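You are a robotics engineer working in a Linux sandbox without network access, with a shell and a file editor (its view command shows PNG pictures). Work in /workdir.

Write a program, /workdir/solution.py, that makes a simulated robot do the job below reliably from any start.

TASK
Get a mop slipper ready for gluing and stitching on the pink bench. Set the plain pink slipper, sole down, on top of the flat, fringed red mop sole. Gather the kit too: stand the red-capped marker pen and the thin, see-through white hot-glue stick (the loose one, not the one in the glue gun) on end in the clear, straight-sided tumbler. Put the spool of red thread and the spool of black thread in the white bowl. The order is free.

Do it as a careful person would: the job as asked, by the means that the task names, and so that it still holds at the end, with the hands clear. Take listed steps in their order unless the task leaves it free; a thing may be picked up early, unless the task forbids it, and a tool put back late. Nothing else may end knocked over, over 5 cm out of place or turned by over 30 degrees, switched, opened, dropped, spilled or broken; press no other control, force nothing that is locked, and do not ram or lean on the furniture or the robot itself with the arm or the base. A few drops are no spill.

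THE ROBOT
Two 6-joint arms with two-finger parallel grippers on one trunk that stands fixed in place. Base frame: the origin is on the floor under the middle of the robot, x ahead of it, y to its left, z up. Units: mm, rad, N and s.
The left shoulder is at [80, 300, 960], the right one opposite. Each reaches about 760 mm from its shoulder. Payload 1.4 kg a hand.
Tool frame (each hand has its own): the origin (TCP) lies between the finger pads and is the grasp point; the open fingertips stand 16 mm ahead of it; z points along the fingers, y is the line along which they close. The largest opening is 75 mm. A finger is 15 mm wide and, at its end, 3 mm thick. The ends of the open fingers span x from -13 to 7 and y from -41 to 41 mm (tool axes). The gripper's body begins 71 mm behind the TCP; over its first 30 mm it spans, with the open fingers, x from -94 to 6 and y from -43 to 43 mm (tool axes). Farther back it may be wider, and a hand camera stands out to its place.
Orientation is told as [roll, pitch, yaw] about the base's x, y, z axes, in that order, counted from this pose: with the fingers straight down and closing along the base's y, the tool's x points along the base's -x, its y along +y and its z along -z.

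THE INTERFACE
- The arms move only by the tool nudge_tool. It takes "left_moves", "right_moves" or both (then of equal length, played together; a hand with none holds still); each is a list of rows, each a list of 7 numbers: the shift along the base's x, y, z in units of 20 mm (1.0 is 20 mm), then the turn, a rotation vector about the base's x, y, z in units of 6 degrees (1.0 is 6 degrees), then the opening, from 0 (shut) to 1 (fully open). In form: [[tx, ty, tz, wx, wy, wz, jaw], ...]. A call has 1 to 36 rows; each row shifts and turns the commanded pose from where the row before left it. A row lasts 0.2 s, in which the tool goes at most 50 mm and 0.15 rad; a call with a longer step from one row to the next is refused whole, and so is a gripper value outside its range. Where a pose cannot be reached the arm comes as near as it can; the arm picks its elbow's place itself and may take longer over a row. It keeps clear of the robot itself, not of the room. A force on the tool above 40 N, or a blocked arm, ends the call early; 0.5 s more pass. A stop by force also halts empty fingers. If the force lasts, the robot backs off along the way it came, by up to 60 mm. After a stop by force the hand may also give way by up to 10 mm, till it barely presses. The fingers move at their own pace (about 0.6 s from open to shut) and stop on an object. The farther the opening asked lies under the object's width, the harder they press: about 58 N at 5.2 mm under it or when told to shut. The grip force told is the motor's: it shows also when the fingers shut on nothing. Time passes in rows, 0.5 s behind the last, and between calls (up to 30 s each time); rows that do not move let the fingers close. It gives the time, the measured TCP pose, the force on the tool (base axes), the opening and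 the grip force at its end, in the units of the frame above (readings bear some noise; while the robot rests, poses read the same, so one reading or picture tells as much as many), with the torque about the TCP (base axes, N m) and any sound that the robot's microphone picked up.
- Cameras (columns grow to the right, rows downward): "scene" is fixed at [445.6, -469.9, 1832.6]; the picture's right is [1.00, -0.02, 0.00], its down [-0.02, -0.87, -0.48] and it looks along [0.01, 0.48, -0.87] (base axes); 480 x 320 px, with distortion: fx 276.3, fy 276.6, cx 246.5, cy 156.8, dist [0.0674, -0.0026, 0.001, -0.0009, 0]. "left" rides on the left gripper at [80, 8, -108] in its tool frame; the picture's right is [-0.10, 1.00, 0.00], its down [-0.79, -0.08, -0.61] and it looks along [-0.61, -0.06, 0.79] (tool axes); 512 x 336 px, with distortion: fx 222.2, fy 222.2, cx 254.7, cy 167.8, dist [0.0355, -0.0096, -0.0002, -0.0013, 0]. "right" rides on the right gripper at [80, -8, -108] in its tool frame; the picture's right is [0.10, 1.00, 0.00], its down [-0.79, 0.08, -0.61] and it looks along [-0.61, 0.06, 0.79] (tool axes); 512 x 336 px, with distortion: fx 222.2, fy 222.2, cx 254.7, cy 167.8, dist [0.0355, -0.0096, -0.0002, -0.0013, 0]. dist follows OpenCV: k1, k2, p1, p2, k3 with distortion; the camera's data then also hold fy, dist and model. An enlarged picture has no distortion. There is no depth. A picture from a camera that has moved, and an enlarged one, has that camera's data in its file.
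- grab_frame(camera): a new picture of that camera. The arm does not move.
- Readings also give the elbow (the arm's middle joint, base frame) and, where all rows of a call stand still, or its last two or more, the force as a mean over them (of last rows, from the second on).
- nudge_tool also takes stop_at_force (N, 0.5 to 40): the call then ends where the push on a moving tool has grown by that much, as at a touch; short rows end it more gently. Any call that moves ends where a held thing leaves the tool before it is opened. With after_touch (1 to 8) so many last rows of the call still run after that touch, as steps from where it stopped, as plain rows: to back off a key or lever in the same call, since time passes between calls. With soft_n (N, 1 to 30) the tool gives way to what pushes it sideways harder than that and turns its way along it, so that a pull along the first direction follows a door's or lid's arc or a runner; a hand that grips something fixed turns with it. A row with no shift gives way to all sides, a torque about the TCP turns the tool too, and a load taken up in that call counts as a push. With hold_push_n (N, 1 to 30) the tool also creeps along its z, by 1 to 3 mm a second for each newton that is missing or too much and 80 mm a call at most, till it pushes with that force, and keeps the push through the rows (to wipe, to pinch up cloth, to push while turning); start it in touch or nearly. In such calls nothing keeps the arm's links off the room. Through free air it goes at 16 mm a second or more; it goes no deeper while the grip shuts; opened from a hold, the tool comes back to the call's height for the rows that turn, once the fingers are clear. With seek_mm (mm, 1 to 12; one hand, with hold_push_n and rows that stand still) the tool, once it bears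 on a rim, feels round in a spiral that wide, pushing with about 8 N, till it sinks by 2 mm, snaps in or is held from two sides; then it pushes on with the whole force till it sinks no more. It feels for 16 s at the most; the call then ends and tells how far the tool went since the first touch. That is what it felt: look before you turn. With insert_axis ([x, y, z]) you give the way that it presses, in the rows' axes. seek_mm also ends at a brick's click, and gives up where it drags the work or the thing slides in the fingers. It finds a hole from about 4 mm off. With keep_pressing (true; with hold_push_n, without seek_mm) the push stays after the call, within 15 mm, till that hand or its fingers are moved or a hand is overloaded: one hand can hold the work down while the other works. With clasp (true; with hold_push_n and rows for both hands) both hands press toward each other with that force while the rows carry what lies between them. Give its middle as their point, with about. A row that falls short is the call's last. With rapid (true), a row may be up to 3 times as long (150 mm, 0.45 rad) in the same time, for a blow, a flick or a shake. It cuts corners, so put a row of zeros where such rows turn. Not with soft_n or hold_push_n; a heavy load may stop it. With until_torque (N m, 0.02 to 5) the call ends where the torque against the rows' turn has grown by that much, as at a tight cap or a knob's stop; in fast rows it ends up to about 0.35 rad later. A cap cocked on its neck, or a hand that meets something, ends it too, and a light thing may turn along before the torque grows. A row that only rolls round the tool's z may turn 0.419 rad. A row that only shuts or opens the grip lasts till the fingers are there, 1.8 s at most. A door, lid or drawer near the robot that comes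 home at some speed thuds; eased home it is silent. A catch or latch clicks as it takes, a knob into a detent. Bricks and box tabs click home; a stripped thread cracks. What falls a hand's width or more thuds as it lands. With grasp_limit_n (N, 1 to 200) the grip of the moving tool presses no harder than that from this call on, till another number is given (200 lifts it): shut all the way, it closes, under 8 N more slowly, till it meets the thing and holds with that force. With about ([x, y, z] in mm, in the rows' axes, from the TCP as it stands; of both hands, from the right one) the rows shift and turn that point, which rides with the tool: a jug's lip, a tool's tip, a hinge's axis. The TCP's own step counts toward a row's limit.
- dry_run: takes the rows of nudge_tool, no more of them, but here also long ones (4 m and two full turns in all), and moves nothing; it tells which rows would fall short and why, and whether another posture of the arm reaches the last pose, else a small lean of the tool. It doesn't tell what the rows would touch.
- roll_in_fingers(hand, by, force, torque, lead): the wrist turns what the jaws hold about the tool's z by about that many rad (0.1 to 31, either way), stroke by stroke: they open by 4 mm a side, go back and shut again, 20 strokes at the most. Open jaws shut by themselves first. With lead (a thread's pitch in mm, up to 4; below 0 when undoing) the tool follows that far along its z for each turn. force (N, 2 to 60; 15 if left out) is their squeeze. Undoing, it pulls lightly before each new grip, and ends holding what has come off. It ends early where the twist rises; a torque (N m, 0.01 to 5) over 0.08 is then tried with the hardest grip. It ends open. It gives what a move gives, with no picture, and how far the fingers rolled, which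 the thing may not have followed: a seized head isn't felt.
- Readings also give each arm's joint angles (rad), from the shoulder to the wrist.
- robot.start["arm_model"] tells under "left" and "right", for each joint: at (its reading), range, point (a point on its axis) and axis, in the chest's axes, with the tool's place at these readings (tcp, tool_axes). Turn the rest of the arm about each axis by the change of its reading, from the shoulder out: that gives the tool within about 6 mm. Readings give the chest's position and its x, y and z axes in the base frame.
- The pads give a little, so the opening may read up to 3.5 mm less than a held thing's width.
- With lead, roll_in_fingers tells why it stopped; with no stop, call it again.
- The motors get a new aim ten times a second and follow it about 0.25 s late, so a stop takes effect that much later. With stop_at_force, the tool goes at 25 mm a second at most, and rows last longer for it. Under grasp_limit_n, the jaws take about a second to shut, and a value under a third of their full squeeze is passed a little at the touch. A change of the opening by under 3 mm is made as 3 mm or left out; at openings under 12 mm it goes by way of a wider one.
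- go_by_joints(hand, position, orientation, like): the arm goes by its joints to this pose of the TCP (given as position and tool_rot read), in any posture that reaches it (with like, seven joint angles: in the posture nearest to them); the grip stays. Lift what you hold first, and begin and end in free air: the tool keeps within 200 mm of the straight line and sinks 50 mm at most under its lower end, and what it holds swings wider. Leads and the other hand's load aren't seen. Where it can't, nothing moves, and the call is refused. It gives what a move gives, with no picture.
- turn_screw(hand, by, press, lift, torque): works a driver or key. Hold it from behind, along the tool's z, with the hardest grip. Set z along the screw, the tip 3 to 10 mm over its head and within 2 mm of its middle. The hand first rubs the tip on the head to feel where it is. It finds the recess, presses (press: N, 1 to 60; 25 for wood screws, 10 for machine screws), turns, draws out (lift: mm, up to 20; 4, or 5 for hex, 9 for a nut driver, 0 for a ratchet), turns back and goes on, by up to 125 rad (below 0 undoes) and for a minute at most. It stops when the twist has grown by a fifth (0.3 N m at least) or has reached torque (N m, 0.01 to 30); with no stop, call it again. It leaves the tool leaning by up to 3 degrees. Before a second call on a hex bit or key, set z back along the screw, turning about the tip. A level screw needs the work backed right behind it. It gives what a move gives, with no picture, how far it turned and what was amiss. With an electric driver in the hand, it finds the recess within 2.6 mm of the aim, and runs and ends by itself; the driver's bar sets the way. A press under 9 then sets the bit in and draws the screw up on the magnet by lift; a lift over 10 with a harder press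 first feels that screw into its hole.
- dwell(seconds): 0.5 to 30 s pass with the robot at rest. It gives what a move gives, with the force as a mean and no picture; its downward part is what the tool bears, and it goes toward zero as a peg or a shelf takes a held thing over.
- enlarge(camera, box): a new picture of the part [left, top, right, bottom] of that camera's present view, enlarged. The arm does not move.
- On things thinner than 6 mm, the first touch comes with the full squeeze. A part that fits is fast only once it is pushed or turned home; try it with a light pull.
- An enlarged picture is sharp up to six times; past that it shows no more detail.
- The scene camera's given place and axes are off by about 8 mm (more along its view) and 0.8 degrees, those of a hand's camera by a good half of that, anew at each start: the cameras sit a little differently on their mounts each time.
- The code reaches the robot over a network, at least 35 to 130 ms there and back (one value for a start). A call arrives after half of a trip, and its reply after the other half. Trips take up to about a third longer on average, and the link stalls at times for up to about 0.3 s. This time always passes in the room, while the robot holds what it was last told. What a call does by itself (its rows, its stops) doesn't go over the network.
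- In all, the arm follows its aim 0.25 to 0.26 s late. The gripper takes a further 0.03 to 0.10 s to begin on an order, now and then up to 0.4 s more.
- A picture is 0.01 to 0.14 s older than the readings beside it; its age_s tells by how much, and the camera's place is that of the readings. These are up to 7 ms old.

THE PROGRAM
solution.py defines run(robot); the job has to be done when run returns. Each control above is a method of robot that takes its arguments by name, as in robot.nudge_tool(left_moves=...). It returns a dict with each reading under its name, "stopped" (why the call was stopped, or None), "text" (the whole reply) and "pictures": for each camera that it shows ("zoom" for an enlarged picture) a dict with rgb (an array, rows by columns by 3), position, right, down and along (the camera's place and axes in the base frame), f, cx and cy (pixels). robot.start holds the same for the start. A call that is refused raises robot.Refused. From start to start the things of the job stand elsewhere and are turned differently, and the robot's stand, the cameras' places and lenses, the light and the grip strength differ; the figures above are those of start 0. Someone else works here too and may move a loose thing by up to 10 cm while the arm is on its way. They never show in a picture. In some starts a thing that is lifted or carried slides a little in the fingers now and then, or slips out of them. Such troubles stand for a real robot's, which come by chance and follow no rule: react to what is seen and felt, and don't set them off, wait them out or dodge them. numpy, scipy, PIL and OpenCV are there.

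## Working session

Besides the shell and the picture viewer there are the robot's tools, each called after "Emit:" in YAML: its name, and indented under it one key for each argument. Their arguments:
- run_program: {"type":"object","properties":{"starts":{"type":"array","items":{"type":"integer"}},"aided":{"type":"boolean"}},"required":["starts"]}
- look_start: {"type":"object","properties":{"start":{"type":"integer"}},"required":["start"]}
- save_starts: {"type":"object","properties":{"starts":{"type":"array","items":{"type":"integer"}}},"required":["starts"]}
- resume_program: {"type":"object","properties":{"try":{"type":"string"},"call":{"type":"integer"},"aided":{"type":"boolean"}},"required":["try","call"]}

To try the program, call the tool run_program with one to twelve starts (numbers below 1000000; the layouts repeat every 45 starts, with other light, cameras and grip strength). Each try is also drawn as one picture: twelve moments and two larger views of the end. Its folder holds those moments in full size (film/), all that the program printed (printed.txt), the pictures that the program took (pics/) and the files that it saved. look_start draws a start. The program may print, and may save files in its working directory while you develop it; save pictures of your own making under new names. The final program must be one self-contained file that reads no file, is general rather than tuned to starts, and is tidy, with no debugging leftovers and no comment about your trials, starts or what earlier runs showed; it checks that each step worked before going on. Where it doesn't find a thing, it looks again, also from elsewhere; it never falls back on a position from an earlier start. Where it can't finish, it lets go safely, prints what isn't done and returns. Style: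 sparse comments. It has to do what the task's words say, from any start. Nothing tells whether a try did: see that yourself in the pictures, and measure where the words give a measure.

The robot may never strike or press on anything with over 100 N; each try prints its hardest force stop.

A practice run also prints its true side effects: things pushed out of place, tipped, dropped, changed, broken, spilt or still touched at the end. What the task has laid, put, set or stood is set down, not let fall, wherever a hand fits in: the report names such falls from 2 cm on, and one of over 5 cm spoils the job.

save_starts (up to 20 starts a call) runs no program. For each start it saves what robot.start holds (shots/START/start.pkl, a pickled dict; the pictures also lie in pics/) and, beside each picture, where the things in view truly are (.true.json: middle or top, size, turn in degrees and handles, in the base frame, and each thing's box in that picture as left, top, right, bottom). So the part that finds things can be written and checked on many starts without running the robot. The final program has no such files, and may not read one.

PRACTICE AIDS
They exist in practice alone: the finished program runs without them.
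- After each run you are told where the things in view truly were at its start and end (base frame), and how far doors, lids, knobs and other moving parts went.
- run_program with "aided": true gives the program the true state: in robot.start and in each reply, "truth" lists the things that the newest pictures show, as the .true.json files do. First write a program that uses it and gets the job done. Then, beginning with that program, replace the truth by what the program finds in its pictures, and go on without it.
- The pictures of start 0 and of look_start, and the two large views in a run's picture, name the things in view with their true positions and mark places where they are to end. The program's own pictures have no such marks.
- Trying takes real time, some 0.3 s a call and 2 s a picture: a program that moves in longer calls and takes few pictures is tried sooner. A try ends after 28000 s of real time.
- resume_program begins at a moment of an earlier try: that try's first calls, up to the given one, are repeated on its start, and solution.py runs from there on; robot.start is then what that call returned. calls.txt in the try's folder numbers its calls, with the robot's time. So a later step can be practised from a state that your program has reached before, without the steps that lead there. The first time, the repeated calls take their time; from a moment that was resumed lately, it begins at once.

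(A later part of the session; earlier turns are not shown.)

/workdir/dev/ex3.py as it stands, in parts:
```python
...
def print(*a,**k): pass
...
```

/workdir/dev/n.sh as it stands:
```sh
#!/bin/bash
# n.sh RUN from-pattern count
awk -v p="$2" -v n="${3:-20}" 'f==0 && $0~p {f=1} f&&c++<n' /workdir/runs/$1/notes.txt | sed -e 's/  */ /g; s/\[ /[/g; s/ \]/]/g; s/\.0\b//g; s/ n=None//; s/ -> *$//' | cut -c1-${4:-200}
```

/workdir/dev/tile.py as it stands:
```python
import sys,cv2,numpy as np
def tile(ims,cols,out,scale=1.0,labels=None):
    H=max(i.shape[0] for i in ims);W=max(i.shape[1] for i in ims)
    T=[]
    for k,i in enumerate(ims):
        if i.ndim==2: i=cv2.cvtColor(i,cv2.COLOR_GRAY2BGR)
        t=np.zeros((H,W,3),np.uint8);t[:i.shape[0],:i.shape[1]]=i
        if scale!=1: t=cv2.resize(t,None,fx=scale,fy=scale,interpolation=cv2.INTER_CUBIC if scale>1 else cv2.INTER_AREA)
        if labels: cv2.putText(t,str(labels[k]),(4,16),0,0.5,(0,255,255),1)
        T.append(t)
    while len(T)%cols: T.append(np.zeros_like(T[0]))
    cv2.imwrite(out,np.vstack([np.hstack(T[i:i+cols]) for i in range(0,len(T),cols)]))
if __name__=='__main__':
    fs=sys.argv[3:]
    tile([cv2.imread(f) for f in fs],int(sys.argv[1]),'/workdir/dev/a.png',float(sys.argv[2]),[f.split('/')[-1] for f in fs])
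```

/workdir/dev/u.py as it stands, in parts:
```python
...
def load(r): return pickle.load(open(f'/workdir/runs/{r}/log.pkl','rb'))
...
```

Emit:
run_program:
  starts: [151,153,160,161,162,163,164,165,166,167,168,169]
  aided: true

```text
start 151: the program ran to its end; ended at 394 s after 200 calls; force stops 0; side effects: none; picture: runs/024_start151/film.png
truly, at the start (base frame, mm): thread spool middle [713.0, -162.0, 821.0], turned -32.0 degrees; white bowl middle [535.0, 50.0, 831.0], turned 74.0 degrees; thread spool middle [675.0, -52.0, 821.0], turned -13.0 degrees; glue stick middle [480.0, -151.0, 803.0], turned 72.0 degrees; tumbler middle [633.0, -165.0, 855.0], turned 89.0 degrees; marker pen middle [594.0, -356.0, 809.0], turned -165.0 degrees; right-foot plain slipper middle [600.0, 211.0, 834.0], turned 0.0 degrees; mop sole middle [537.0, 448.0, 808.0], turned -89.0 degrees; craft drawer middle [670.0, 300.0, 673.0], slid to 0.0 (shut 0.0, open 340.0); mending drawer middle [670.0, -233.0, 673.0], slid to 0.0 (shut 0.0, open 340.0)
truly, at the end (base frame, mm): thread spool middle [702.0, -220.0, 814.0], turned -154.0 degrees; white bowl middle [535.0, 50.0, 831.0], turned 74.0 degrees; thread spool middle [549.0, 61.0, 828.0], turned 12.0 degrees; glue stick middle [620.0, -157.0, 857.0], turned 133.0 degrees; tumbler middle [633.0, -165.0, 855.0], turned 89.0 degrees; marker pen middle [621.0, -165.0, 875.0], turned 155.0 degrees; right-foot plain slipper middle [534.0, 447.0, 850.0], turned 90.0 degrees; mop sole middle [537.0, 448.0, 808.0], turned -89.0 degrees
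truly, parts that move: craft drawer slides from 0 (shut) to 340 (open) mm: 0 at the start, 0 to 0 on the way, 0 at the end; mending drawer slides from 0 (shut) to 340 (open) mm: 0 at the start, 0 to 0 on the way, 0 at the end; glue gun trigger slides from 0 (shut) to 14 (open) mm: -0 at the start, -0 to -0 on the way, -0 at the end; loaded glue stick slides from 0 (shut) to 80 (open) mm: 0 at the start, 0 to 0 on the way, 0 at the end; glue gun switch slides from 0 (shut) to 12 (open) mm: 0 at the start, 0 to 0 on the way, 0 at the end
Not done: the red spool is not in its place (bowl).

start 153: the program ran to its end; ended at 550 s after 304 calls; force stops 4, the hardest at 41 N; side effects: none; picture: runs/024_start153/film.png
truly, at the start (base frame, mm): thread spool middle [780.0, 11.0, 821.0], turned 148.0 degrees; white bowl middle [590.0, 30.0, 831.0], turned 0.0 degrees; thread spool middle [636.0, -86.0, 821.0], turned 143.0 degrees; glue stick middle [535.0, -114.0, 803.0], turned -46.0 degrees; tumbler middle [777.0, -182.0, 855.0], turned -163.0 degrees; marker pen middle [527.0, -275.0, 809.0], turned 68.0 degrees; right-foot plain slipper middle [650.0, 211.0, 834.0], turned 0.0 degrees; mop sole middle [701.0, 420.0, 808.0], turned 20.0 degrees; craft drawer middle [720.0, 300.0, 673.0], slid to 0.0 (shut 0.0, open 340.0); mending drawer middle [720.0, -233.0, 673.0], slid to 0.0 (shut 0.0, open 340.0)
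truly, at the end (base frame, mm): thread spool middle [579.0, 22.0, 828.0], turned 61.0 degrees; white bowl middle [590.0, 30.0, 831.0], turned 0.0 degrees; thread spool middle [605.0, 38.0, 828.0], turned 134.0 degrees; glue stick middle [787.0, -195.0, 857.0], turned 134.0 degrees; tumbler middle [777.0, -182.0, 855.0], turned -163.0 degrees; marker pen middle [769.0, -174.0, 876.0], turned -7.0 degrees; right-foot plain slipper middle [704.0, 428.0, 850.0], turned 19.0 degrees; mop sole middle [706.0, 417.0, 808.0], turned 19.0 degrees
truly, parts that move: craft drawer slides from 0 (shut) to 340 (open) mm: 0 at the start, 0 to 0 on the way, 0 at the end; mending drawer slides from 0 (shut) to 340 (open) mm: 0 at the start, 0 to 0 on the way, 0 at the end; glue gun trigger slides from 0 (shut) to 14 (open) mm: -0 at the start, -0 to -0 on the way, -0 at the end; glue gun switch slides from 0 (shut) to 12 (open) mm: 0 at the start, 0 to 0 on the way, 0 at the end; loaded glue stick slides from 0 (shut) to 80 (open) mm: 0 at the start, 0 to 0 on the way, 0 at the end

start 160: the program ran to its end; ended at 359 s after 191 calls; force stops 0; side effects: none; picture: runs/024_start160/film.png
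truly, at the start (base frame, mm): thread spool middle [677.0, -303.0, 821.0], turned -167.0 degrees; white bowl middle [638.0, -68.0, 831.0], turned 0.0 degrees; thread spool middle [524.0, -154.0, 821.0], turned 132.0 degrees; glue stick middle [670.0, -238.0, 803.0], turned -8.0 degrees; tumbler middle [632.0, -414.0, 855.0], turned 106.0 degrees; marker pen middle [533.0, -390.0, 809.0], turned 85.0 degrees; right-foot plain slipper middle [658.0, 142.0, 834.0], turned -171.0 degrees; mop sole middle [674.0, 319.0, 808.0], turned 5.0 degrees; mending drawer middle [720.0, -333.0, 673.0], slid to 0.0 (shut 0.0, open 340.0); craft drawer middle [720.0, 200.0, 673.0], slid to 0.0 (shut 0.0, open 340.0)
truly, at the end (base frame, mm): thread spool middle [653.0, -62.0, 828.0], turned -134.0 degrees; white bowl middle [638.0, -68.0, 831.0], turned 0.0 degrees; thread spool middle [628.0, -75.0, 828.0], turned 136.0 degrees; glue stick middle [620.0, -404.0, 857.0], turned -58.0 degrees; tumbler middle [632.0, -414.0, 855.0], turned 106.0 degrees; marker pen middle [639.0, -409.0, 877.0], turned -49.0 degrees; right-foot plain slipper middle [673.0, 309.0, 850.0], turned -174.0 degrees; mop sole middle [674.0, 319.0, 808.0], turned 5.0 degrees
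truly, parts that move: mending drawer slides from 0 (shut) to 340 (open) mm: 0 at the start, 0 to 0 on the way, 0 at the end; craft drawer slides from 0 (shut) to 340 (open) mm: 0 at the start, 0 to 0 on the way, 0 at the end; glue gun trigger slides from 0 (shut) to 14 (open) mm: -0 at the start, -0 to -0 on the way, -0 at the end; loaded glue stick slides from 0 (shut) to 80 (open) mm: 0 at the start, 0 to 0 on the way, 0 at the end

start 161: the program ran to its end; ended at 316 s after 180 calls; force stops 0; side effects: none; picture: runs/024_start161/film.png
truly, at the start (base frame, mm): thread spool middle [676.0, -66.0, 821.0], turned -152.0 degrees; white bowl middle [554.0, -5.0, 831.0], turned -89.0 degrees; thread spool middle [639.0, -168.0, 821.0], turned 33.0 degrees; glue stick middle [552.0, -215.0, 803.0], turned -166.0 degrees; tumbler middle [731.0, -259.0, 855.0], turned 30.0 degrees; marker pen middle [479.0, -352.0, 809.0], turned -104.0 degrees; right-foot plain slipper middle [614.0, 156.0, 834.0], turned -173.0 degrees; mop sole middle [605.0, 356.0, 808.0], turned 170.0 degrees; mending drawer middle [670.0, -283.0, 673.0], slid to 0.0 (shut 0.0, open 340.0); craft drawer middle [670.0, 250.0, 673.0], slid to 0.0 (shut 0.0, open 340.0)
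truly, at the end (base frame, mm): thread spool middle [569.0, 1.0, 828.0], turned -172.0 degrees; white bowl middle [554.0, -5.0, 831.0], turned -89.0 degrees; thread spool middle [540.0, -12.0, 828.0], turned 42.0 degrees; tumbler middle [731.0, -259.0, 855.0], turned 30.0 degrees; marker pen middle [724.0, -258.0, 877.0], turned -33.0 degrees; right-foot plain slipper middle [601.0, 353.0, 850.0], turned 172.0 degrees; mop sole middle [605.0, 357.0, 808.0], turned 170.0 degrees
truly, parts that move: mending drawer slides from 0 (shut) to 340 (open) mm: 0 at the start, 0 to 0 on the way, 0 at the end; craft drawer slides from 0 (shut) to 340 (open) mm: 0 at the start, 0 to 0 on the way, 0 at the end; glue gun trigger slides from 0 (shut) to 14 (open) mm: -0 at the start, -0 to -0 on the way, -0 at the end; loaded glue stick slides from 0 (shut) to 80 (open) mm: 0 at the start, 0 to 0 on the way, 0 at the end; glue gun switch slides from 0 (shut) to 12 (open) mm: 0 at the start, 0 to 0 on the way, 0 at the end

start 162: the program ran to its end; ended at 331 s after 194 calls; force stops 0; side effects: none; picture: runs/024_start162/film.png
truly, at the start (base frame, mm): thread spool middle [712.0, -223.0, 821.0], turned 153.0 degrees; white bowl middle [632.0, -5.0, 831.0], turned 122.0 degrees; thread spool middle [501.0, -55.0, 821.0], turned -78.0 degrees; glue stick middle [578.0, -213.0, 803.0], turned 12.0 degrees; tumbler middle [702.0, -338.0, 855.0], turned -82.0 degrees; marker pen middle [466.0, -171.0, 809.0], turned -94.0 degrees; right-foot plain slipper middle [600.0, 161.0, 834.0], turned 0.0 degrees; mop sole middle [663.0, 348.0, 808.0], turned 3.0 degrees; mending drawer middle [670.0, -283.0, 673.0], slid to 0.0 (shut 0.0, open 340.0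); craft drawer middle [670.0, 250.0, 673.0], slid to 0.0 (shut 0.0, open 340.0)
truly, at the end (base frame, mm): thread spool middle [649.0, 7.0, 828.0], turned -166.0 degrees; white bowl middle [632.0, -5.0, 831.0], turned 122.0 degrees; thread spool middle [624.0, -12.0, 828.0], turned -83.0 degrees; tumbler middle [702.0, -338.0, 855.0], turned -82.0 degrees; marker pen middle [694.0, -333.0, 876.0], turned -5.0 degrees; right-foot plain slipper middle [657.0, 351.0, 850.0], turned 2.0 degrees; mop sole middle [663.0, 348.0, 808.0], turned 3.0 degrees
truly, parts that move: mending drawer slides from 0 (shut) to 340 (open) mm: 0 at the start, 0 to 0 on the way, 0 at the end; craft drawer slides from 0 (shut) to 340 (open) mm: 0 at the start, 0 to 0 on the way, 0 at the end; glue gun trigger slides from 0 (shut) to 14 (open) mm: -0 at the start, -0 to -0 on the way, -0 at the end; glue gun switch slides from 0 (shut) to 12 (open) mm: 0 at the start, 0 to 0 on the way, 0 at the end; loaded glue stick slides from 0 (shut) to 80 (open) mm: 0 at the start, 0 to 0 on the way, 0 at the end

start 163: the program ran to its end; ended at 321 s after 185 calls; force stops 0; side effects: none; picture: runs/024_start163/film.png
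truly, at the start (base frame, mm): thread spool middle [681.0, -111.0, 821.0], turned 2.0 degrees; white bowl middle [569.0, 15.0, 831.0], turned 2.0 degrees; thread spool middle [707.0, -54.0, 821.0], turned 31.0 degrees; glue stick middle [548.0, -139.0, 803.0], turned -89.0 degrees; tumbler middle [654.0, -222.0, 855.0], turned -81.0 degrees; marker pen middle [572.0, -350.0, 809.0], turned -101.0 degrees; right-foot plain slipper middle [650.0, 161.0, 834.0], turned 0.0 degrees; mop sole middle [731.0, 422.0, 808.0], turned -1.0 degrees; mending drawer middle [720.0, -283.0, 673.0], slid to 0.0 (shut 0.0, open 340.0); craft drawer middle [720.0, 250.0, 673.0], slid to 0.0 (shut 0.0, open 340.0)
truly, at the end (base frame, mm): thread spool middle [586.0, 25.0, 828.0], turned 27.0 degrees; white bowl middle [569.0, 15.0, 831.0], turned 2.0 degrees; thread spool middle [553.0, 6.0, 828.0], turned 31.0 degrees; tumbler middle [654.0, -222.0, 855.0], turned -81.0 degrees; marker pen middle [646.0, -219.0, 877.0], turned 22.0 degrees; right-foot plain slipper middle [723.0, 422.0, 850.0], turned 1.0 degrees; mop sole middle [731.0, 422.0, 808.0], turned -1.0 degrees
truly, parts that move: mending drawer slides from 0 (shut) to 340 (open) mm: 0 at the start, 0 to 0 on the way, 0 at the end; craft drawer slides from 0 (shut) to 340 (open) mm: 0 at the start, 0 to 0 on the way, 0 at the end; glue gun trigger slides from 0 (shut) to 14 (open) mm: -0 at the start, -0 to -0 on the way, -0 at the end; glue gun switch slides from 0 (shut) to 12 (open) mm: 0 at the start, 0 to 0 on the way, 0 at the end

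start 164: the program ran to its end; ended at 321 s after 184 calls; force stops 0; side effects: none; picture: runs/024_start164/film.png
truly, at the start (base frame, mm): thread spool middle [720.0, -106.0, 821.0], turned -162.0 degrees; white bowl middle [563.0, -73.0, 831.0], turned 0.0 degrees; thread spool middle [630.0, -208.0, 821.0], turned 71.0 degrees; glue stick middle [540.0, -210.0, 803.0], turned 90.0 degrees; tumbler middle [705.0, -429.0, 855.0], turned -90.0 degrees; marker pen middle [601.0, -330.0, 809.0], turned 110.0 degrees; right-foot plain slipper middle [617.0, 98.0, 834.0], turned -169.0 degrees; mop sole middle [624.0, 365.0, 808.0], turned 92.0 degrees; mending drawer middle [720.0, -333.0, 673.0], slid to 0.0 (shut 0.0, open 340.0); craft drawer middle [720.0, 200.0, 673.0], slid to 0.0 (shut 0.0, open 340.0)
truly, at the end (base frame, mm): thread spool middle [570.0, -60.0, 828.0], turned -114.0 degrees; white bowl middle [563.0, -73.0, 831.0], turned 0.0 degrees; thread spool middle [550.0, -81.0, 828.0], turned 88.0 degrees; glue stick middle [688.0, -427.0, 857.0], turned -40.0 degrees; tumbler middle [705.0, -429.0, 855.0], turned -90.0 degrees; marker pen middle [711.0, -427.0, 877.0], turned -15.0 degrees; right-foot plain slipper middle [620.0, 365.0, 850.0], turned -90.0 degrees; mop sole middle [627.0, 365.0, 808.0], turned 92.0 degrees
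truly, parts that move: mending drawer slides from 0 (shut) to 340 (open) mm: 0 at the start, 0 to 0 on the way, 0 at the end; craft drawer slides from 0 (shut) to 340 (open) mm: 0 at the start, 0 to 0 on the way, 0 at the end; glue gun trigger slides from 0 (shut) to 14 (open) mm: -0 at the start, -0 to -0 on the way, -0 at the end; glue gun switch slides from 0 (shut) to 12 (open) mm: 0 at the start, 0 to 0 on the way, 0 at the end

start 165: the program ran to its end; ended at 323 s after 181 calls; force stops 0; side effects: none; picture: runs/024_start165/film.png
truly, at the start (base frame, mm): thread spool middle [515.0, -128.0, 821.0], turned 117.0 degrees; white bowl middle [670.0, -63.0, 831.0], turned -154.0 degrees; thread spool middle [592.0, -332.0, 821.0], turned -178.0 degrees; glue stick middle [510.0, -279.0, 803.0], turned -124.0 degrees; tumbler middle [710.0, -308.0, 855.0], turned -157.0 degrees; marker pen middle [602.0, -434.0, 809.0], turned 129.0 degrees; right-foot plain slipper middle [600.0, 111.0, 834.0], turned 0.0 degrees; mop sole middle [625.0, 314.0, 808.0], turned 161.0 degrees; mending drawer middle [670.0, -333.0, 673.0], slid to 0.0 (shut 0.0, open 340.0); craft drawer middle [670.0, 200.0, 673.0], slid to 0.0 (shut 0.0, open 340.0)
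truly, at the end (base frame, mm): thread spool middle [689.0, -56.0, 828.0], turned 117.0 degrees; white bowl middle [670.0, -63.0, 831.0], turned -154.0 degrees; thread spool middle [657.0, -67.0, 828.0], turned -152.0 degrees; glue stick middle [694.0, -313.0, 857.0], turned -28.0 degrees; tumbler middle [710.0, -308.0, 855.0], turned -157.0 degrees; marker pen middle [720.0, -308.0, 875.0], turned 162.0 degrees; right-foot plain slipper middle [620.0, 315.0, 850.0], turned -21.0 degrees; mop sole middle [625.0, 314.0, 808.0], turned 161.0 degrees
truly, parts that move: mending drawer slides from 0 (shut) to 340 (open) mm: 0 at the start, 0 to 0 on the way, 0 at the end; craft drawer slides from 0 (shut) to 340 (open) mm: 0 at the start, 0 to 0 on the way, 0 at the end; glue gun trigger slides from 0 (shut) to 14 (open) mm: -0 at the start, -0 to -0 on the way, -0 at the end; loaded glue stick slides from 0 (shut) to 80 (open) mm: 0 at the start, 0 to 0 on the way, 0 at the end; glue gun switch slides from 0 (shut) to 12 (open) mm: 0 at the start, 0 to 0 on the way, 0 at the end

start 166: the program ran to its end; ended at 327 s after 185 calls; force stops 0; side effects: none; picture: runs/024_start166/film.png
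truly, at the start (base frame, mm): thread spool middle [666.0, -199.0, 821.0], turned -142.0 degrees; white bowl middle [667.0, -3.0, 831.0], turned 101.0 degrees; thread spool middle [546.0, -74.0, 821.0], turned 156.0 degrees; glue stick middle [510.0, -218.0, 803.0], turned -163.0 degrees; tumbler middle [662.0, -355.0, 855.0], turned 159.0 degrees; marker pen middle [505.0, -436.0, 809.0], turned -105.0 degrees; right-foot plain slipper middle [608.0, 174.0, 834.0], turned -175.0 degrees; mop sole middle [576.0, 389.0, 808.0], turned 19.0 degrees; mending drawer middle [670.0, -283.0, 673.0], slid to 0.0 (shut 0.0, open 340.0); craft drawer middle [670.0, 250.0, 673.0], slid to 0.0 (shut 0.0, open 340.0)
truly, at the end (base frame, mm): thread spool middle [653.0, -12.0, 828.0], turned -117.0 degrees; white bowl middle [667.0, -3.0, 831.0], turned 101.0 degrees; thread spool middle [688.0, -17.0, 831.0], turned 174.0 degrees; tumbler middle [662.0, -355.0, 855.0], turned 159.0 degrees; marker pen middle [660.0, -360.0, 876.0], turned -5.0 degrees; right-foot plain slipper middle [576.0, 379.0, 850.0], turned -159.0 degrees; mop sole middle [577.0, 390.0, 808.0], turned 19.0 degrees
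truly, parts that move: mending drawer slides from 0 (shut) to 340 (open) mm: 0 at the start, 0 to 0 on the way, 0 at the end; craft drawer slides from 0 (shut) to 340 (open) mm: 0 at the start, 0 to 0 on the way, 0 at the end; glue gun trigger slides from 0 (shut) to 14 (open) mm: -0 at the start, -0 to -0 on the way, -0 at the end; glue gun switch slides from 0 (shut) to 12 (open) mm: 0 at the start, 0 to 0 on the way, 0 at the end; loaded glue stick slides from 0 (shut) to 80 (open) mm: 0 at the start, 0 to 0 on the way, 0 at the end

start 167: the program ran to its end; ended at 340 s after 179 calls; force stops 0; side effects: none; picture: runs/024_start167/film.png
truly, at the start (base frame, mm): thread spool middle [769.0, -244.0, 821.0], turned -14.0 degrees; white bowl middle [540.0, -70.0, 831.0], turned 0.0 degrees; thread spool middle [668.0, -265.0, 821.0], turned 88.0 degrees; glue stick middle [478.0, -275.0, 803.0], turned 121.0 degrees; tumbler middle [587.0, -407.0, 855.0], turned 33.0 degrees; marker pen middle [574.0, -256.0, 809.0], turned 49.0 degrees; right-foot plain slipper middle [569.0, 72.0, 834.0], turned 1.0 degrees; mop sole middle [710.0, 257.0, 808.0], turned 178.0 degrees; mending drawer middle [670.0, -333.0, 673.0], slid to 0.0 (shut 0.0, open 340.0); craft drawer middle [670.0, 200.0, 673.0], slid to 0.0 (shut 0.0, open 340.0)
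truly, at the end (base frame, mm): thread spool middle [554.0, -66.0, 828.0], turned 6.0 degrees; white bowl middle [540.0, -70.0, 831.0], turned 0.0 degrees; thread spool middle [521.0, -80.0, 828.0], turned 121.0 degrees; tumbler middle [587.0, -407.0, 855.0], turned 34.0 degrees; marker pen middle [578.0, -416.0, 876.0], turned 58.0 degrees; right-foot plain slipper middle [703.0, 259.0, 850.0], turned -1.0 degrees; mop sole middle [710.0, 257.0, 808.0], turned 178.0 degrees
truly, parts that move: mending drawer slides from 0 (shut) to 340 (open) mm: 0 at the start, 0 to 0 on the way, 0 at the end; craft drawer slides from 0 (shut) to 340 (open) mm: 0 at the start, 0 to 0 on the way, 0 at the end; glue gun trigger slides from 0 (shut) to 14 (open) mm: -0 at the start, -0 to -0 on the way, -0 at the end; glue gun switch slides from 0 (shut) to 12 (open) mm: 0 at the start, 0 to 0 on the way, 0 at the end; loaded glue stick slides from 0 (shut) to 80 (open) mm: 0 at the start, 0 to 0 on the way, 0 at the end

start 168: the program ran to its end; ended at 336 s after 198 calls; force stops 0; side effects: none; picture: runs/024_start168/film.png
truly, at the start (base frame, mm): thread spool middle [542.0, -226.0, 821.0], turned 90.0 degrees; white bowl middle [535.0, -66.0, 831.0], turned -14.0 degrees; thread spool middle [662.0, -94.0, 821.0], turned 22.0 degrees; glue stick middle [496.0, -189.0, 803.0], turned 173.0 degrees; tumbler middle [646.0, -312.0, 855.0], turned -114.0 degrees; marker pen middle [531.0, -414.0, 809.0], turned -161.0 degrees; right-foot plain slipper middle [733.0, 185.0, 834.0], turned -39.0 degrees; mop sole middle [604.0, 412.0, 808.0], turned 178.0 degrees; mending drawer middle [670.0, -283.0, 673.0], slid to 0.0 (shut 0.0, open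 340.0); craft drawer middle [670.0, 250.0, 673.0], slid to 0.0 (shut 0.0, open 340.0)
truly, at the end (base frame, mm): thread spool middle [550.0, -57.0, 828.0], turned 108.0 degrees; white bowl middle [535.0, -66.0, 831.0], turned -14.0 degrees; thread spool middle [523.0, -74.0, 828.0], turned 49.0 degrees; tumbler middle [646.0, -312.0, 855.0], turned -114.0 degrees; marker pen middle [638.0, -300.0, 876.0], turned 99.0 degrees; right-foot plain slipper middle [606.0, 423.0, 850.0], turned 0.0 degrees; mop sole middle [604.0, 411.0, 808.0], turned 178.0 degrees
truly, parts that move: mending drawer slides from 0 (shut) to 340 (open) mm: 0 at the start, 0 to 0 on the way, 0 at the end; craft drawer slides from 0 (shut) to 340 (open) mm: 0 at the start, 0 to 0 on the way, 0 at the end; glue gun trigger slides from 0 (shut) to 14 (open) mm: -0 at the start, -0 to -0 on the way, -0 at the end; loaded glue stick slides from 0 (shut) to 80 (open) mm: 0 at the start, 0 to 0 on the way, 0 at the end; glue gun switch slides from 0 (shut) to 12 (open) mm: 0 at the start, 0 to 0 on the way, 0 at the end

start 169: the program ran to its end; ended at 372 s after 186 calls; force stops 0; side effects: none; picture: runs/024_start169/film.png
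truly, at the start (base frame, mm): thread spool middle [773.0, -152.0, 821.0], turned -33.0 degrees; white bowl middle [536.0, 4.0, 831.0], turned -175.0 degrees; thread spool middle [656.0, -65.0, 821.0], turned -111.0 degrees; glue stick middle [540.0, -203.0, 803.0], turned 95.0 degrees; tumbler middle [626.0, -387.0, 855.0], turned -70.0 degrees; marker pen middle [498.0, -336.0, 809.0], turned -54.0 degrees; right-foot plain slipper middle [640.0, 166.0, 834.0], turned -5.0 degrees; mop sole middle [549.0, 429.0, 808.0], turned -108.0 degrees; mending drawer middle [670.0, -283.0, 673.0], slid to 0.0 (shut 0.0, open 340.0); craft drawer middle [670.0, 250.0, 673.0], slid to 0.0 (shut 0.0, open 340.0)
truly, at the end (base frame, mm): thread spool middle [552.0, 17.0, 828.0], turned 29.0 degrees; white bowl middle [536.0, 4.0, 831.0], turned -175.0 degrees; thread spool middle [519.0, -7.0, 828.0], turned -132.0 degrees; tumbler middle [626.0, -387.0, 855.0], turned -70.0 degrees; marker pen middle [624.0, -374.0, 877.0], turned -25.0 degrees; right-foot plain slipper middle [547.0, 436.0, 850.0], turned 70.0 degrees; mop sole middle [549.0, 429.0, 808.0], turned -108.0 degrees
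truly, parts that move: mending drawer slides from 0 (shut) to 340 (open) mm: 0 at the start, 0 to 0 on the way, 0 at the end; craft drawer slides from 0 (shut) to 340 (open) mm: 0 at the start, 0 to 0 on the way, 0 at the end; glue gun trigger slides from 0 (shut) to 14 (open) mm: -0 at the start, -0 to -0 on the way, -0 at the end; loaded glue stick slides from 0 (shut) to 80 (open) mm: 0 at the start, 0 to 0 on the way, 0 at the end; glue gun switch slides from 0 (shut) to 12 (open) mm: 0 at the start, 0 to 0 on the way, 0 at the end
```

```bash
cd /workdir/dev; python3 s.py 024 | cut -c1-330; c(){ sed -e 's/  */ /g; s/\[ /[/g; s/ \]/]/g; s/\.0\b//g; s/ n=None//; s/ -> *$//' | cut -c1-150; }; grep -E "choose|approach .*red spool|search .red.*140|SETB|drawing|taking .*red" ../runs/024_start151/notes.txt | c | tail -22; echo;  grep -E "choose|approach .*red spool|search .red.*140|SETB" ../runs/024_start153/notes.txt | c
```

```text
024_start151   BAD spool | sl  3/ 179/0 sp 317/90 sp 18/ 0 ma 12/109/8 gl 15/101/8 | t390 cpu 103   Not done: the red spool is not in its place (bowl).
024_start153   OK  | sl 11/   0/0 sp 14/180 sp 17/ 0 ma 11/90/9 gl 16/80/8 | t547 cpu 108  ['stopped in row 3 (left hand): the force ', 'stopped in row 4 (left hand): the force ', 'stopped in row 4 (left hand): the force ', 'stopped in row 5 (left hand): the force '] 
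024_start160   OK  | sl 10/-179/0 sp 16/ 0 sp 12/ 0 ma  9/90/9 gl 16/86/8 | t356 cpu 160   
024_start161   OK  | sl  6/   2/0 sp 16/ 0 sp 16/ 0 ma  7/91/9 gl? | t312 cpu 91   
024_start162   OK  | sl  7/  -1/0 sp 21/ 0 sp 11/ 0 ma  9/90/9 gl? | t327 cpu 78   
024_start163   OK  | sl  8/   2/0 sp 20/ 0 sp 18/ 0 ma  9/90/9 gl? | t317 cpu 88   
024_start164   OK  | sl  7/ 178/0 sp 15/ 0 sp 15/ 0 ma  6/90/9 gl 17/103/8 | t318 cpu 91   
024_start165   OK  | sl  5/ 178/0 sp 20/ 0 sp 14/ 0 ma 10/70/8 gl 17/106/8 | t319 cpu 86   
024_start166   OK  | sl 11/-178/0 sp 17/ 0 sp 25/16 ma  5/90/9 gl? | t323 cpu 89  ['the slipper has moved'] 
024_start167   OK  | sl  7/-179/0 sp 15/ 0 sp 21/ 0 ma 13/77/7 gl? | t336 cpu 119   
024_start168   OK  | sl 12/-178/0 sp 17/ 0 sp 14/ 0 ma 14/79/8 gl? | t332 cpu 89   
024_start169   OK  | sl  7/ 178/0 sp 21/ 0 sp 20/ 0 ma 13/90/9 gl? | t368 cpu 120   
149 taking [right,red spool,False]
149 taking [left,red spool,False]
149 choose -> [right,marker,direct] 
181 taking [right,red spool,False]
181 taking [left,red spool,False]
181 taking [right,red spool,True]
181 taking [left,red spool,True]
181 drawing [right,red spool] -> Move(c1.8 p[680.8 -219.7 832.4] pitch60 gap0) [-39.6 -30.5 0.]
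181 drawing [left,red spool] -> None
181 choose -> [right,red spool,draw] 
181 drawing [right,red spool] -> Move(c1.8 p[680.8 -219.7 832.4] pitch60 gap0) [-39.6 -30.5 0.]
185 drawing [right,red spool] -> Move(c5.8 p[680.7 -219.8 832.4] pitch60 gap0) [-39.6 -30.5 0.]
186 approach [right,red spool,f,50] -> Move(c5.8 p[680.7 -219.8 832.4] pitch60 gap0) 
189 search [red spool,140] -> [0.60,lying,[686. -216.9 800.]] 
196 search [red spool,140] -> [0.68,lying,[700.9 -219.3 800.]] 
196 taking [right,red spool,False]
196 taking [left,red spool,False]
196 taking [right,red spool,True]
196 taking [left,red spool,True]
196 drawing [right,red spool] -> None
196 drawing [left,red spool] -> None
196 choose

 33 choose -> [left,slipper,direct] 
 51 SETBACK in go stopped in row 3 (left hand): the force on the tool passed its limit at 40 N (the readings are from after the stop); the commanded p
 52 SETBACK in go stopped in row 4 (left hand): the force on the tool passed its limit at 41 N (the readings are from after the stop); the commanded p
 53 SETBACK in go stopped in row 4 (left hand): the force on the tool passed its limit at 40 N (the readings are from after the stop); the commanded p
 59 choose -> [left,slipper,direct] 
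 88 SETBACK in go stopped in row 5 (left hand): the force on the tool passed its limit at 40 N (the readings are from after the stop); the commanded p
 92 choose -> [right,black spool,direct] 
125 choose -> [right,glue stick,direct] 
156 choose -> [right,marker,direct] 
184 choose -> [right,red spool,draw] 
192 approach [right,red spool,f,50] -> Move(c66.5 p[760.4 4.2 844.9] pitch72 gap0) 
205 search [red spool,140] -> [0.71,lying,[763.7 -7.8 800.]] 
205 choose -> [right,red spool,draw] 
210 approach [right,red spool,f,50] -> Move(c37 p[753.5 -10.6 831.7] pitch63 gap0) 
213 search [red spool,140] -> [0.64,lying,[763.6 -8.5 800.]] 
220 search [red spool,140] -> [0.81,lying,[735.3 -14.1 800.]] 
220 choose -> [right,red spool,draw] 
225 approach [right,red spool,f,50] -> Move(c10.1 p[729.9 -16.4 832.4] pitch60 gap0) 
236 search [red spool,140] -> [0.80,lying,[729.8 -22.6 800.]] 
236 choose -> [right,red spool,draw] 
241 approach [right,red spool,f,50] -> Move(c8 p[724.8 -23.4 833.8] pitch54 gap0) 
245 search [red spool,140] -> [0.62,lying,[730.1 -23.1 800.]] 
252 search [red spool,140] -> [0.81,lying,[714.9 -29.1 800.]] 
252 choose -> [right,red spool,draw] 
257 approach [right,red spool,f,50] -> Move(c6.8 p[710.3 -31. 833.8] pitch54 gap0) 
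267 search [red spool,140] -> [0.90,S,[683.7 -56.4 800.]] 
267 choose -> [right,red spool,direct] 
274 approach [right,red spool,f,70] -> Move(c4.8 p[681.4 -58.1 838.5] pitch51 gap48) 
299 choose
```

```bash
cd /workdir/dev; c(){ sed -e 's/  */ /g; s/\[ /[/g; s/ \]/]/g; s/\.0\b//g; s/ n=None//; s/ -> *$//' | cut -c1-170; }; grep -E "choose|approach .*red spool|search .red.*140|SETB|drawing" ../runs/024_start151/notes.txt | c | head -16; echo; ./n.sh 024_start153 "^ 4[0-9]" 42 165
```

```text
 33 choose -> [left,slipper,direct] 
 65 choose -> [right,black spool,direct] 
 96 choose -> [right,glue stick,direct] 
120 drawing [right,red spool] -> Move(c8.5 p[710.9 -170.7 845.7] pitch69 gap0) [-15.4 -47.6 0.]
120 drawing [left,red spool] -> None
120 choose -> [right,red spool,draw] 
120 drawing [right,red spool] -> Move(c8.5 p[710.9 -170.7 845.7] pitch69 gap0) [-15.4 -47.6 0.]
124 drawing [right,red spool] -> Move(c12.5 p[710.9 -170.7 845.7] pitch69 gap0) [-15.4 -47.6 0.]
125 approach [right,red spool,f,50] -> Move(c12.5 p[710.9 -170.7 845.7] pitch69 gap0) 
128 search [red spool,140] -> [0.57,S,[712.2 -161.1 800.]] 
134 drawing [right,red spool] -> Move(c1.3 p[692.6 -201.3 852.9] pitch36 gap0) [-17.8 -46.7 0.]
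134 drawing [left,red spool] -> None
134 choose -> [right,red spool,draw] 
134 drawing [right,red spool] -> Move(c1.3 p[692.6 -201.3 852.9] pitch36 gap0) [-17.8 -46.7 0.]
138 drawing [right,red spool] -> Move(c5.3 p[692.3 -201.7 852.9] pitch36 gap0) [-17.9 -46.7 0.]
140 approach [right,red spool,f,50] -> Move(c5.3 p[692.3 -201.7 852.9] pitch36 gap0) 

 40 fuse [left] -> mop s:[0.74,0.52] slipp:[0.79,0.60] red s:[0.94,1.00] 
 40 fuse [scene] -> mop s:[1.00,0.47] bowl:[1.00,0.25] slipp:[0.94,1.00] red s:[0.88,1.00] 
 40 search [slipper,25] -> [0.82,S,[652. 213.5 800.]] 
 40 look [left,slipper]
 40 last_look [left,slipper,Move(c3.9 p[631.8 213.1 849.4] pitch44 gap75)] -> [631.8 213.2 849.4] 
 42 go [[631.8 213.2 888.5]] -> err [-0.8 -0.6 -1.6] F [-5.1, 2.1, 0.1] gap 75 n=1.2 
 45 go [[631.8 213.2 849.4],7] -> err [1.7 -0.3 2.4] F [-6, 0.7, 1.4] gap 75 n=2 
 46 set_jaw [0] -> gap 64.9 at [634.5 212.6 852.2]
 47 set_jaw [0] -> gap 53.6 at [634.7 212.9 851.7]
 48 set_jaw [0] -> gap 43.4 at [634.6 213.4 851.4]
 49 set_jaw [0] -> gap 38.4 at [634.8 213.7 851.6]
 50 set_jaw [0] -> gap 38.2 at [634.9 213.8 851.7]
 51 STOPPED stopped in row 3 (left hand): the force on the tool passed its limit at 40 N (the readings are from after the stop); the commanded pose is now the measur
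 51 SETBACK in go stopped in row 3 (left hand): the force on the tool passed its limit at 40 N (the readings are from after the stop); the commanded pose is now the 
 52 STOPPED stopped in row 4 (left hand): the force on the tool passed its limit at 41 N (the readings are from after the stop); the commanded pose is now the measur
 52 SETBACK in go stopped in row 4 (left hand): the force on the tool passed its limit at 41 N (the readings are from after the stop); the commanded pose is now the 
 53 STOPPED stopped in row 4 (left hand): the force on the tool passed its limit at 40 N (the readings are from after the stop); the commanded pose is now the measur
 53 SETBACK in go stopped in row 4 (left hand): the force on the tool passed its limit at 40 N (the readings are from after the stop); the commanded pose is now the 
 54 go [[647.4 228.6 849.8],7] -> err [2.5 2.6 3.9] F [0.3, 0.7, 1.8] gap 37.6 TRUE [665, 238, 837] foot 800 tilt 2 yaw -1 d=[-2.7 5.5 -7.3]
 55 set_jaw [75.00] -> gap 74.6 at [650.2 231.5 853.6]
 56 go [[650.2 231.5 918.6],12] -> err [-2. -0.1 -7.9] F [0.5, 0.3, -2] gap 74.6 
 56 let_go [left,75.00]
 57 travel [left,[235. 300. 975.]] -> err [-2.9 -1.7 0.2] gap 74.6 
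 57 withdraw [left]
 59 fuse [scene] -> mop s:[0.99,1.00] slipp:[0.96,1.00] 
 59 fuse [scene] -> mop s:[1.00,0.52] bowl:[1.00,0.68] slipp:[0.96,1.00] red s:[0.89,1.00] 
 59 in_place [slipper,scene] -> False 
 59 taking [left,slipper,False] -> Move(c0.9 p[648.2 237.3 849.4] pitch44 gap75) 
 59 choose -> [left,slipper,direct] 
 59 taking [left,slipper,False] -> Move(c0.9 p[648.2 237.3 849.4] pitch44 gap75) 
 60 travel [left,[648.2 237.3 919.4]] -> err [0.1 -0.9 0.7] gap 74.6 
 62 fuse [left] -> mop s:[0.92,0.44] bowl:[1.00,0.22] slipp:[0.89,0.61] red s:[0.93,1.00] 
 62 fuse [scene] -> mop s:[0.99,0.54] bowl:[0.98,0.13] slipp:[0.93,1.00] red s:[0.88,1.00] 
 62 search [slipper,25] -> [0.85,S,[668.3 236.9 800.]] 
 62 look [left,slipper]
 62 taking [left,slipper,False] -> Move(c3.9 p[648.2 237.3 849.4] pitch44 gap75) 
 63 go [[648.2 237.3 919.4]] -> err [-1.3 -0.7 -3.2] F [-7.1, 0.8, -0.9] gap 74.6 n=2 
 63 approach [left,slipper,f,70] -> Move(c3.9 p[648.2 237.3 849.4] pitch44 gap75) 
 64 go [[648.2 237.3 888.5]] -> err [-0.9 -1.1 -1.9] F [2.4, 0.1, 1.7] gap 74.6 n=2 
 66 fuse [left] -> mop s:[0.75,0.48] slipp:[0.67,0.53] red s:[0.92,1.00] 
 66 fuse [scene] -> mop s:[0.99,0.54] bowl:[1.00,0.23] slipp:[0.93,1.00] red s:[0.89,1.00] 
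 66 search [slipper,25] -> [0.78,S,[668.3 237.1 800.]] 
```

View /workdir/runs/024_start151/film.png

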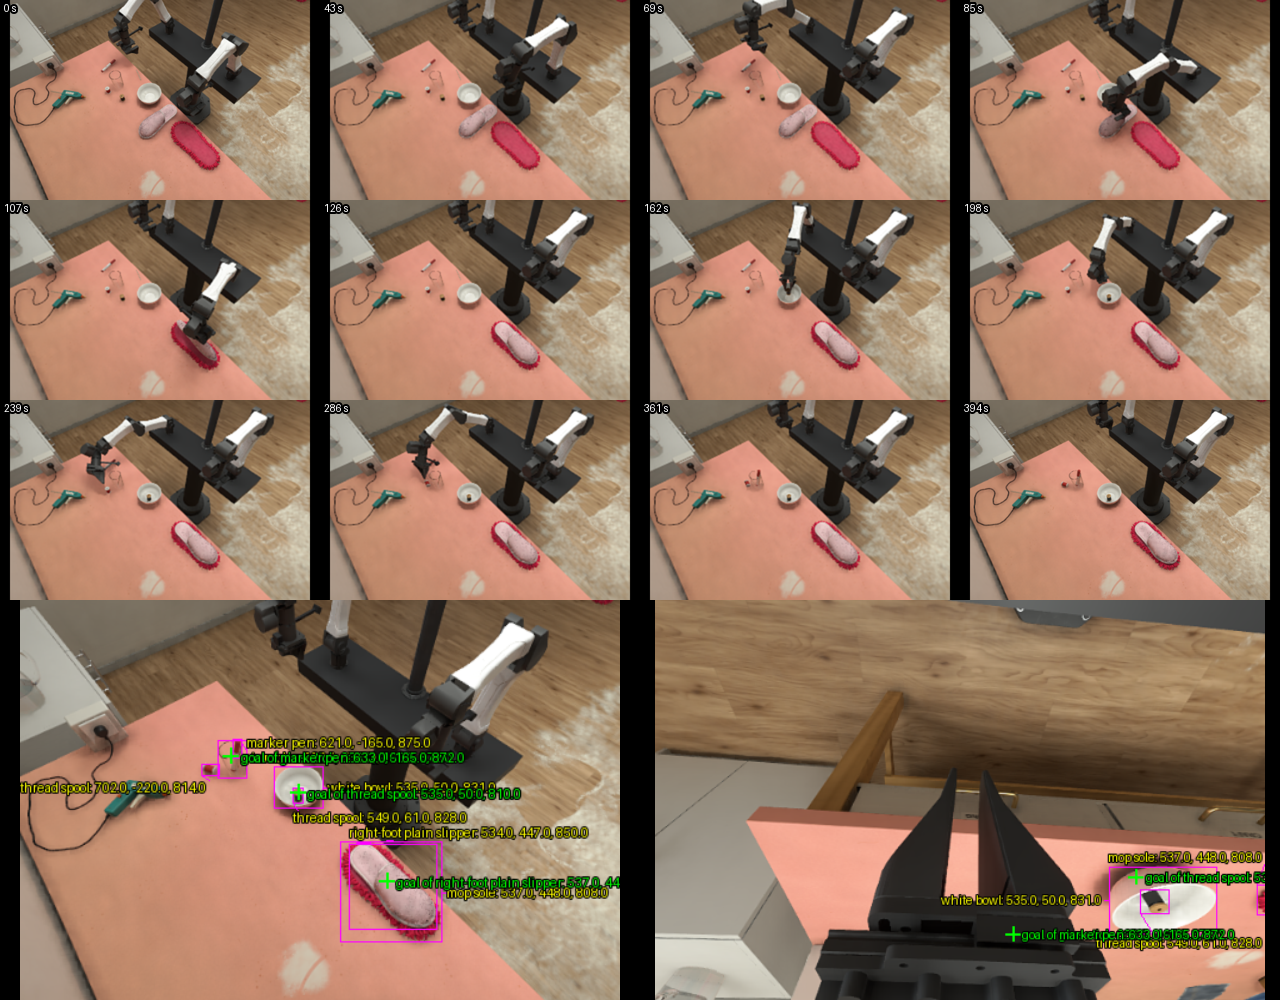

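```bash
cd /workdir/dev; python3 - <<'E'
from u import *
def dump(run,a,b):
    L=load(run)
    for i in range(a,b):
        n,k,r=L[i]
        if n!='nudge_tool': continue
        mv=np.array(k.get('left_moves'))
        sl=[t for t in r.get('truth') or [] if 'plain' in t['name']]
        print(i+1,'rows',len(mv),'sum',(mv[:,:6].sum(0)*[20,20,20,6,6,6]).round(1),'pos',r['left_position'],'F',r['left_ft_force'],'M',r['left_moment'],'gap',r['left_finger_gap'],'q',np.round(r['left_joint angles'],2), sl and (sl[0]['centre'],sl[0]['tilt'],sl[0]['foot_top_z']))
        if r['stopped']: print('    ',(mv[:,:6]*[20,20,20,6,6,6]).round(1).tolist()[:6])
dump('024_start153',44,56)
dump('024_start153',84,90)
print(load('024_start153')[50][2]['text'])
E
```

```text
45 rows 2 sum [-0.5 -1.2 -2.7  0.1  0.4  0.1] pos [631.9, 212.4, 864.9] F [-6.0, 0.7, 1.4] M [-0.07, -0.03, -0.03] gap 75.0 q [0.16 0.74 0.   1.47 0.11 1.64 0.17] ([650.0, 211.0, 834.0], 0, [800.0, 869.0])
46 rows 2 sum [0. 0. 0. 0. 0. 0.] pos [632.7, 211.8, 865.0] F [-5.1, 0.3, 1.3] M [-0.04, -0.08, -0.1] gap 64.9 q [0.16 0.74 0.   1.47 0.1  1.64 0.18] ([651.0, 213.0, 834.0], 1, [798.0, 870.0])
47 rows 2 sum [0. 0. 0. 0. 0. 0.] pos [633.4, 213.1, 865.1] F [-4.5, 0.3, 4.2] M [-0.11, 0.02, 0.01] gap 53.6 q [0.16 0.74 0.   1.47 0.1  1.64 0.18] ([652.0, 214.0, 834.0], 2, [798.0, 870.0])
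48 rows 2 sum [0. 0. 0. 0. 0. 0.] pos [632.9, 212.2, 864.5] F [-6.6, 2.1, 3.4] M [-0.06, -0.01, -0.12] gap 43.4 q [0.16 0.74 0.   1.47 0.1  1.65 0.18] ([651.0, 216.0, 834.0], 2, [798.0, 870.0])
49 rows 2 sum [0. 0. 0. 0. 0. 0.] pos [633.5, 214.1, 865.1] F [-2.7, 0.9, 0.7] M [-0.06, 0.02, 0.02] gap 38.4 q [0.16 0.74 0.   1.47 0.1  1.65 0.18] ([651.0, 216.0, 835.0], 3, [798.0, 872.0])
50 rows 2 sum [0. 0. 0. 0. 0. 0.] pos [633.5, 213.7, 865.0] F [-4.4, 1.0, 2.4] M [-0.12, 0.17, -0.02] gap 38.2 q [0.16 0.74 0.   1.47 0.1  1.65 0.18] ([651.0, 216.0, 835.0], 3, [798.0, 872.0])
51 rows 8 sum [ 5.7 -0.9 68.3 -0.4 -2.5  0. ] pos [631.5, 214.4, 866.9] F [-7.6, 2.4, -0.8] M [0.04, -0.1, -0.01] gap 37.9 q [0.16 0.74 0.   1.46 0.13 1.65 0.18] ([648.0, 219.0, 835.0], 0, [801.0, 870.0])
     [[4.9, -0.8, 15.4, -0.2, -1.5, 0.0], [1.5, -0.2, 16.6, -0.2, -1.0, 0.0], [-0.2, 0.0, 8.8, -0.0, -0.0, 0.0], [-0.2, 0.0, 9.6, -0.0, -0.0, 0.0], [-0.2, 0.0, 8.8, -0.0, -0.0, 0.0], [-0.1, 0.0, 6.5, -0.0, -0.0, 0.0]]
52 rows 4 sum [ -2.2   0.4 -19.4   0.1   0.7  -0. ] pos [641.1, 221.7, 875.4] F [2.7, 0.0, 0.4] M [-0.05, -0.04, 0.08] gap 37.1 q [0.15 0.72 0.   1.48 0.06 1.68 0.18] ([659.0, 226.0, 844.0], 2, [806.0, 882.0])
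     [[-2.1, 0.3, -11.2, 0.1, 0.7, -0.0], [-0.1, 0.0, -5.3, 0.0, 0.0, -0.0], [-0.0, 0.0, -2.9, 0.0, 0.0, -0.0], [0.0, 0.0, 0.0, 0.0, 0.0, 0.0]]
53 rows 4 sum [ -2.    0.3 -21.2   0.1   0.7  -0. ] pos [645.6, 229.4, 866.6] F [-1.0, 0.5, 0.5] M [0.07, -0.03, 0.04] gap 37.1 q [0.14 0.75 0.   1.48 0.02 1.68 0.16] ([663.0, 234.0, 836.0], 2, [800.0, 872.0])
     [[-1.9, 0.3, -11.4, 0.1, 0.7, -0.0], [-0.1, 0.0, -6.4, 0.0, 0.0, -0.0], [-0.0, 0.0, -3.4, 0.0, 0.0, -0.0], [0.0, 0.0, 0.0, 0.0, 0.0, 0.0]]
54 rows 2 sum [ -1.9   0.3 -10.6   0.1   0.6  -0. ] pos [648.0, 232.1, 867.0] F [0.3, 0.7, 1.8] M [0.05, -0.1, 0.02] gap 37.6 q [ 0.14  0.75  0.    1.49 -0.01  1.7   0.16] ([665.0, 238.0, 837.0], 2, [800.0, 874.0])
55 rows 2 sum [0. 0. 0. 0. 0. 0.] pos [648.6, 232.0, 867.4] F [-1.0, 1.0, 2.5] M [0.04, -0.06, 0.0] gap 74.6 q [ 0.14  0.75  0.    1.49 -0.01  1.7   0.16] ([667.0, 236.0, 834.0], 0, [800.0, 869.0])
56 rows 10 sum [ 4.1 -0.6 83.7 -0.3 -2.   0. ] pos [646.4, 231.3, 925.4] F [0.5, 0.3, -2.0] M [0.03, -0.08, -0.02] gap 74.6 q [0.14 0.67 0.   1.37 0.2  1.7  0.16] ([666.0, 235.0, 834.0], 0, [800.0, 869.0])
85 rows 2 sum [ 2.7  1.6  4.1 -0.1 -0.6  0.4] pos [691.4, 418.4, 897.1] F [-6.8, -0.6, -1.1] M [-0.02, 0.01, -0.05] gap 35.7 q [-0.18  1.    0.    0.84  0.47  1.66  0.18] ([703.0, 423.0, 862.0], 3, [822.0, 901.0])
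88 rows 5 sum [ -5.5   1.9 -22.1  -0.3   0.9  -0.5] pos [689.9, 429.7, 888.3] F [-0.5, 0.1, -0.1] M [0.0, -0.02, 0.0] gap 35.9 q [-0.19  1.    0.    0.89  0.41  1.66  0.18] ([702.0, 434.0, 854.0], 1, [818.0, 891.0])
     [[-3.3, 0.3, -11.0, -0.2, 0.7, -0.1], [-2.0, 1.4, -5.4, -0.2, 0.2, -0.2], [-0.1, 0.2, -3.9, 0.0, -0.0, -0.1], [-0.0, -0.0, -1.8, 0.0, -0.0, -0.1], [0.0, 0.0, 0.0, 0.0, 0.0, 0.0]]
89 rows 2 sum [0. 0. 0. 0. 0. 0.] pos [689.7, 428.8, 887.2] F [2.4, -0.2, 0.6] M [0.08, 0.1, 0.02] gap 75.0 q [-0.19  1.    0.    0.89  0.41  1.66  0.18] ([704.0, 428.0, 850.0], 0, [815.0, 885.0])
90 rows 10 sum [ 3.1 -9.2 61.1  0.1 -1.5 -0.4] pos [693.0, 419.0, 942.5] F [-3.5, 0.1, -2.5] M [0.05, -0.04, -0.01] gap 75.0 q [-0.18  0.98  0.    0.73  0.57  1.66  0.18] ([704.0, 428.0, 850.0], 0, [816.0, 885.0])
t: 94.8
left_position: [631.5, 214.4, 866.9]
left_tool_rot: [-0.117, -0.819, 0.106]
left_ft_force: [-7.6, 2.4, -0.8]
left_moment: [0.04, -0.1, -0.01]
left_finger_gap: 37.9
left_finger_force: 26.8
left_joint angles: [0.157, 0.735, 0.0, 1.457, 0.127, 1.648, 0.18]
left_elbow: [254.9, 269.0, 1156.0]
right_position: [234.1, -302.6, 974.5]
right_tool_rot: [-0.009, -0.024, 0.021]
right_ft_force: [-0.8, 0.1, -0.3]
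right_moment: [-0.04, 0.02, -0.01]
right_finger_gap: 75.0
right_finger_force: 0.1
right_joint angles: [-0.002, -0.23, 0.0, 2.046, 1.3, 1.58, -0.023]
right_elbow: [20.0, -300.0, 1217.0]
left joints allow a turn about the tool's z of: [2.269, -1.92]
chest position: [-0.1, 0.1, 960.0]
chest axes: [[1.0, 0.0, 0.0], [0.0, 1.0, 0.0], [0.0, 0.0, 1.0]]
stops so far: 1, the hardest at 40 N
stopped in row 3 (left hand): the force on the tool passed its limit at 40 N (the readings are from after the stop); the commanded pose is now the measured one
```

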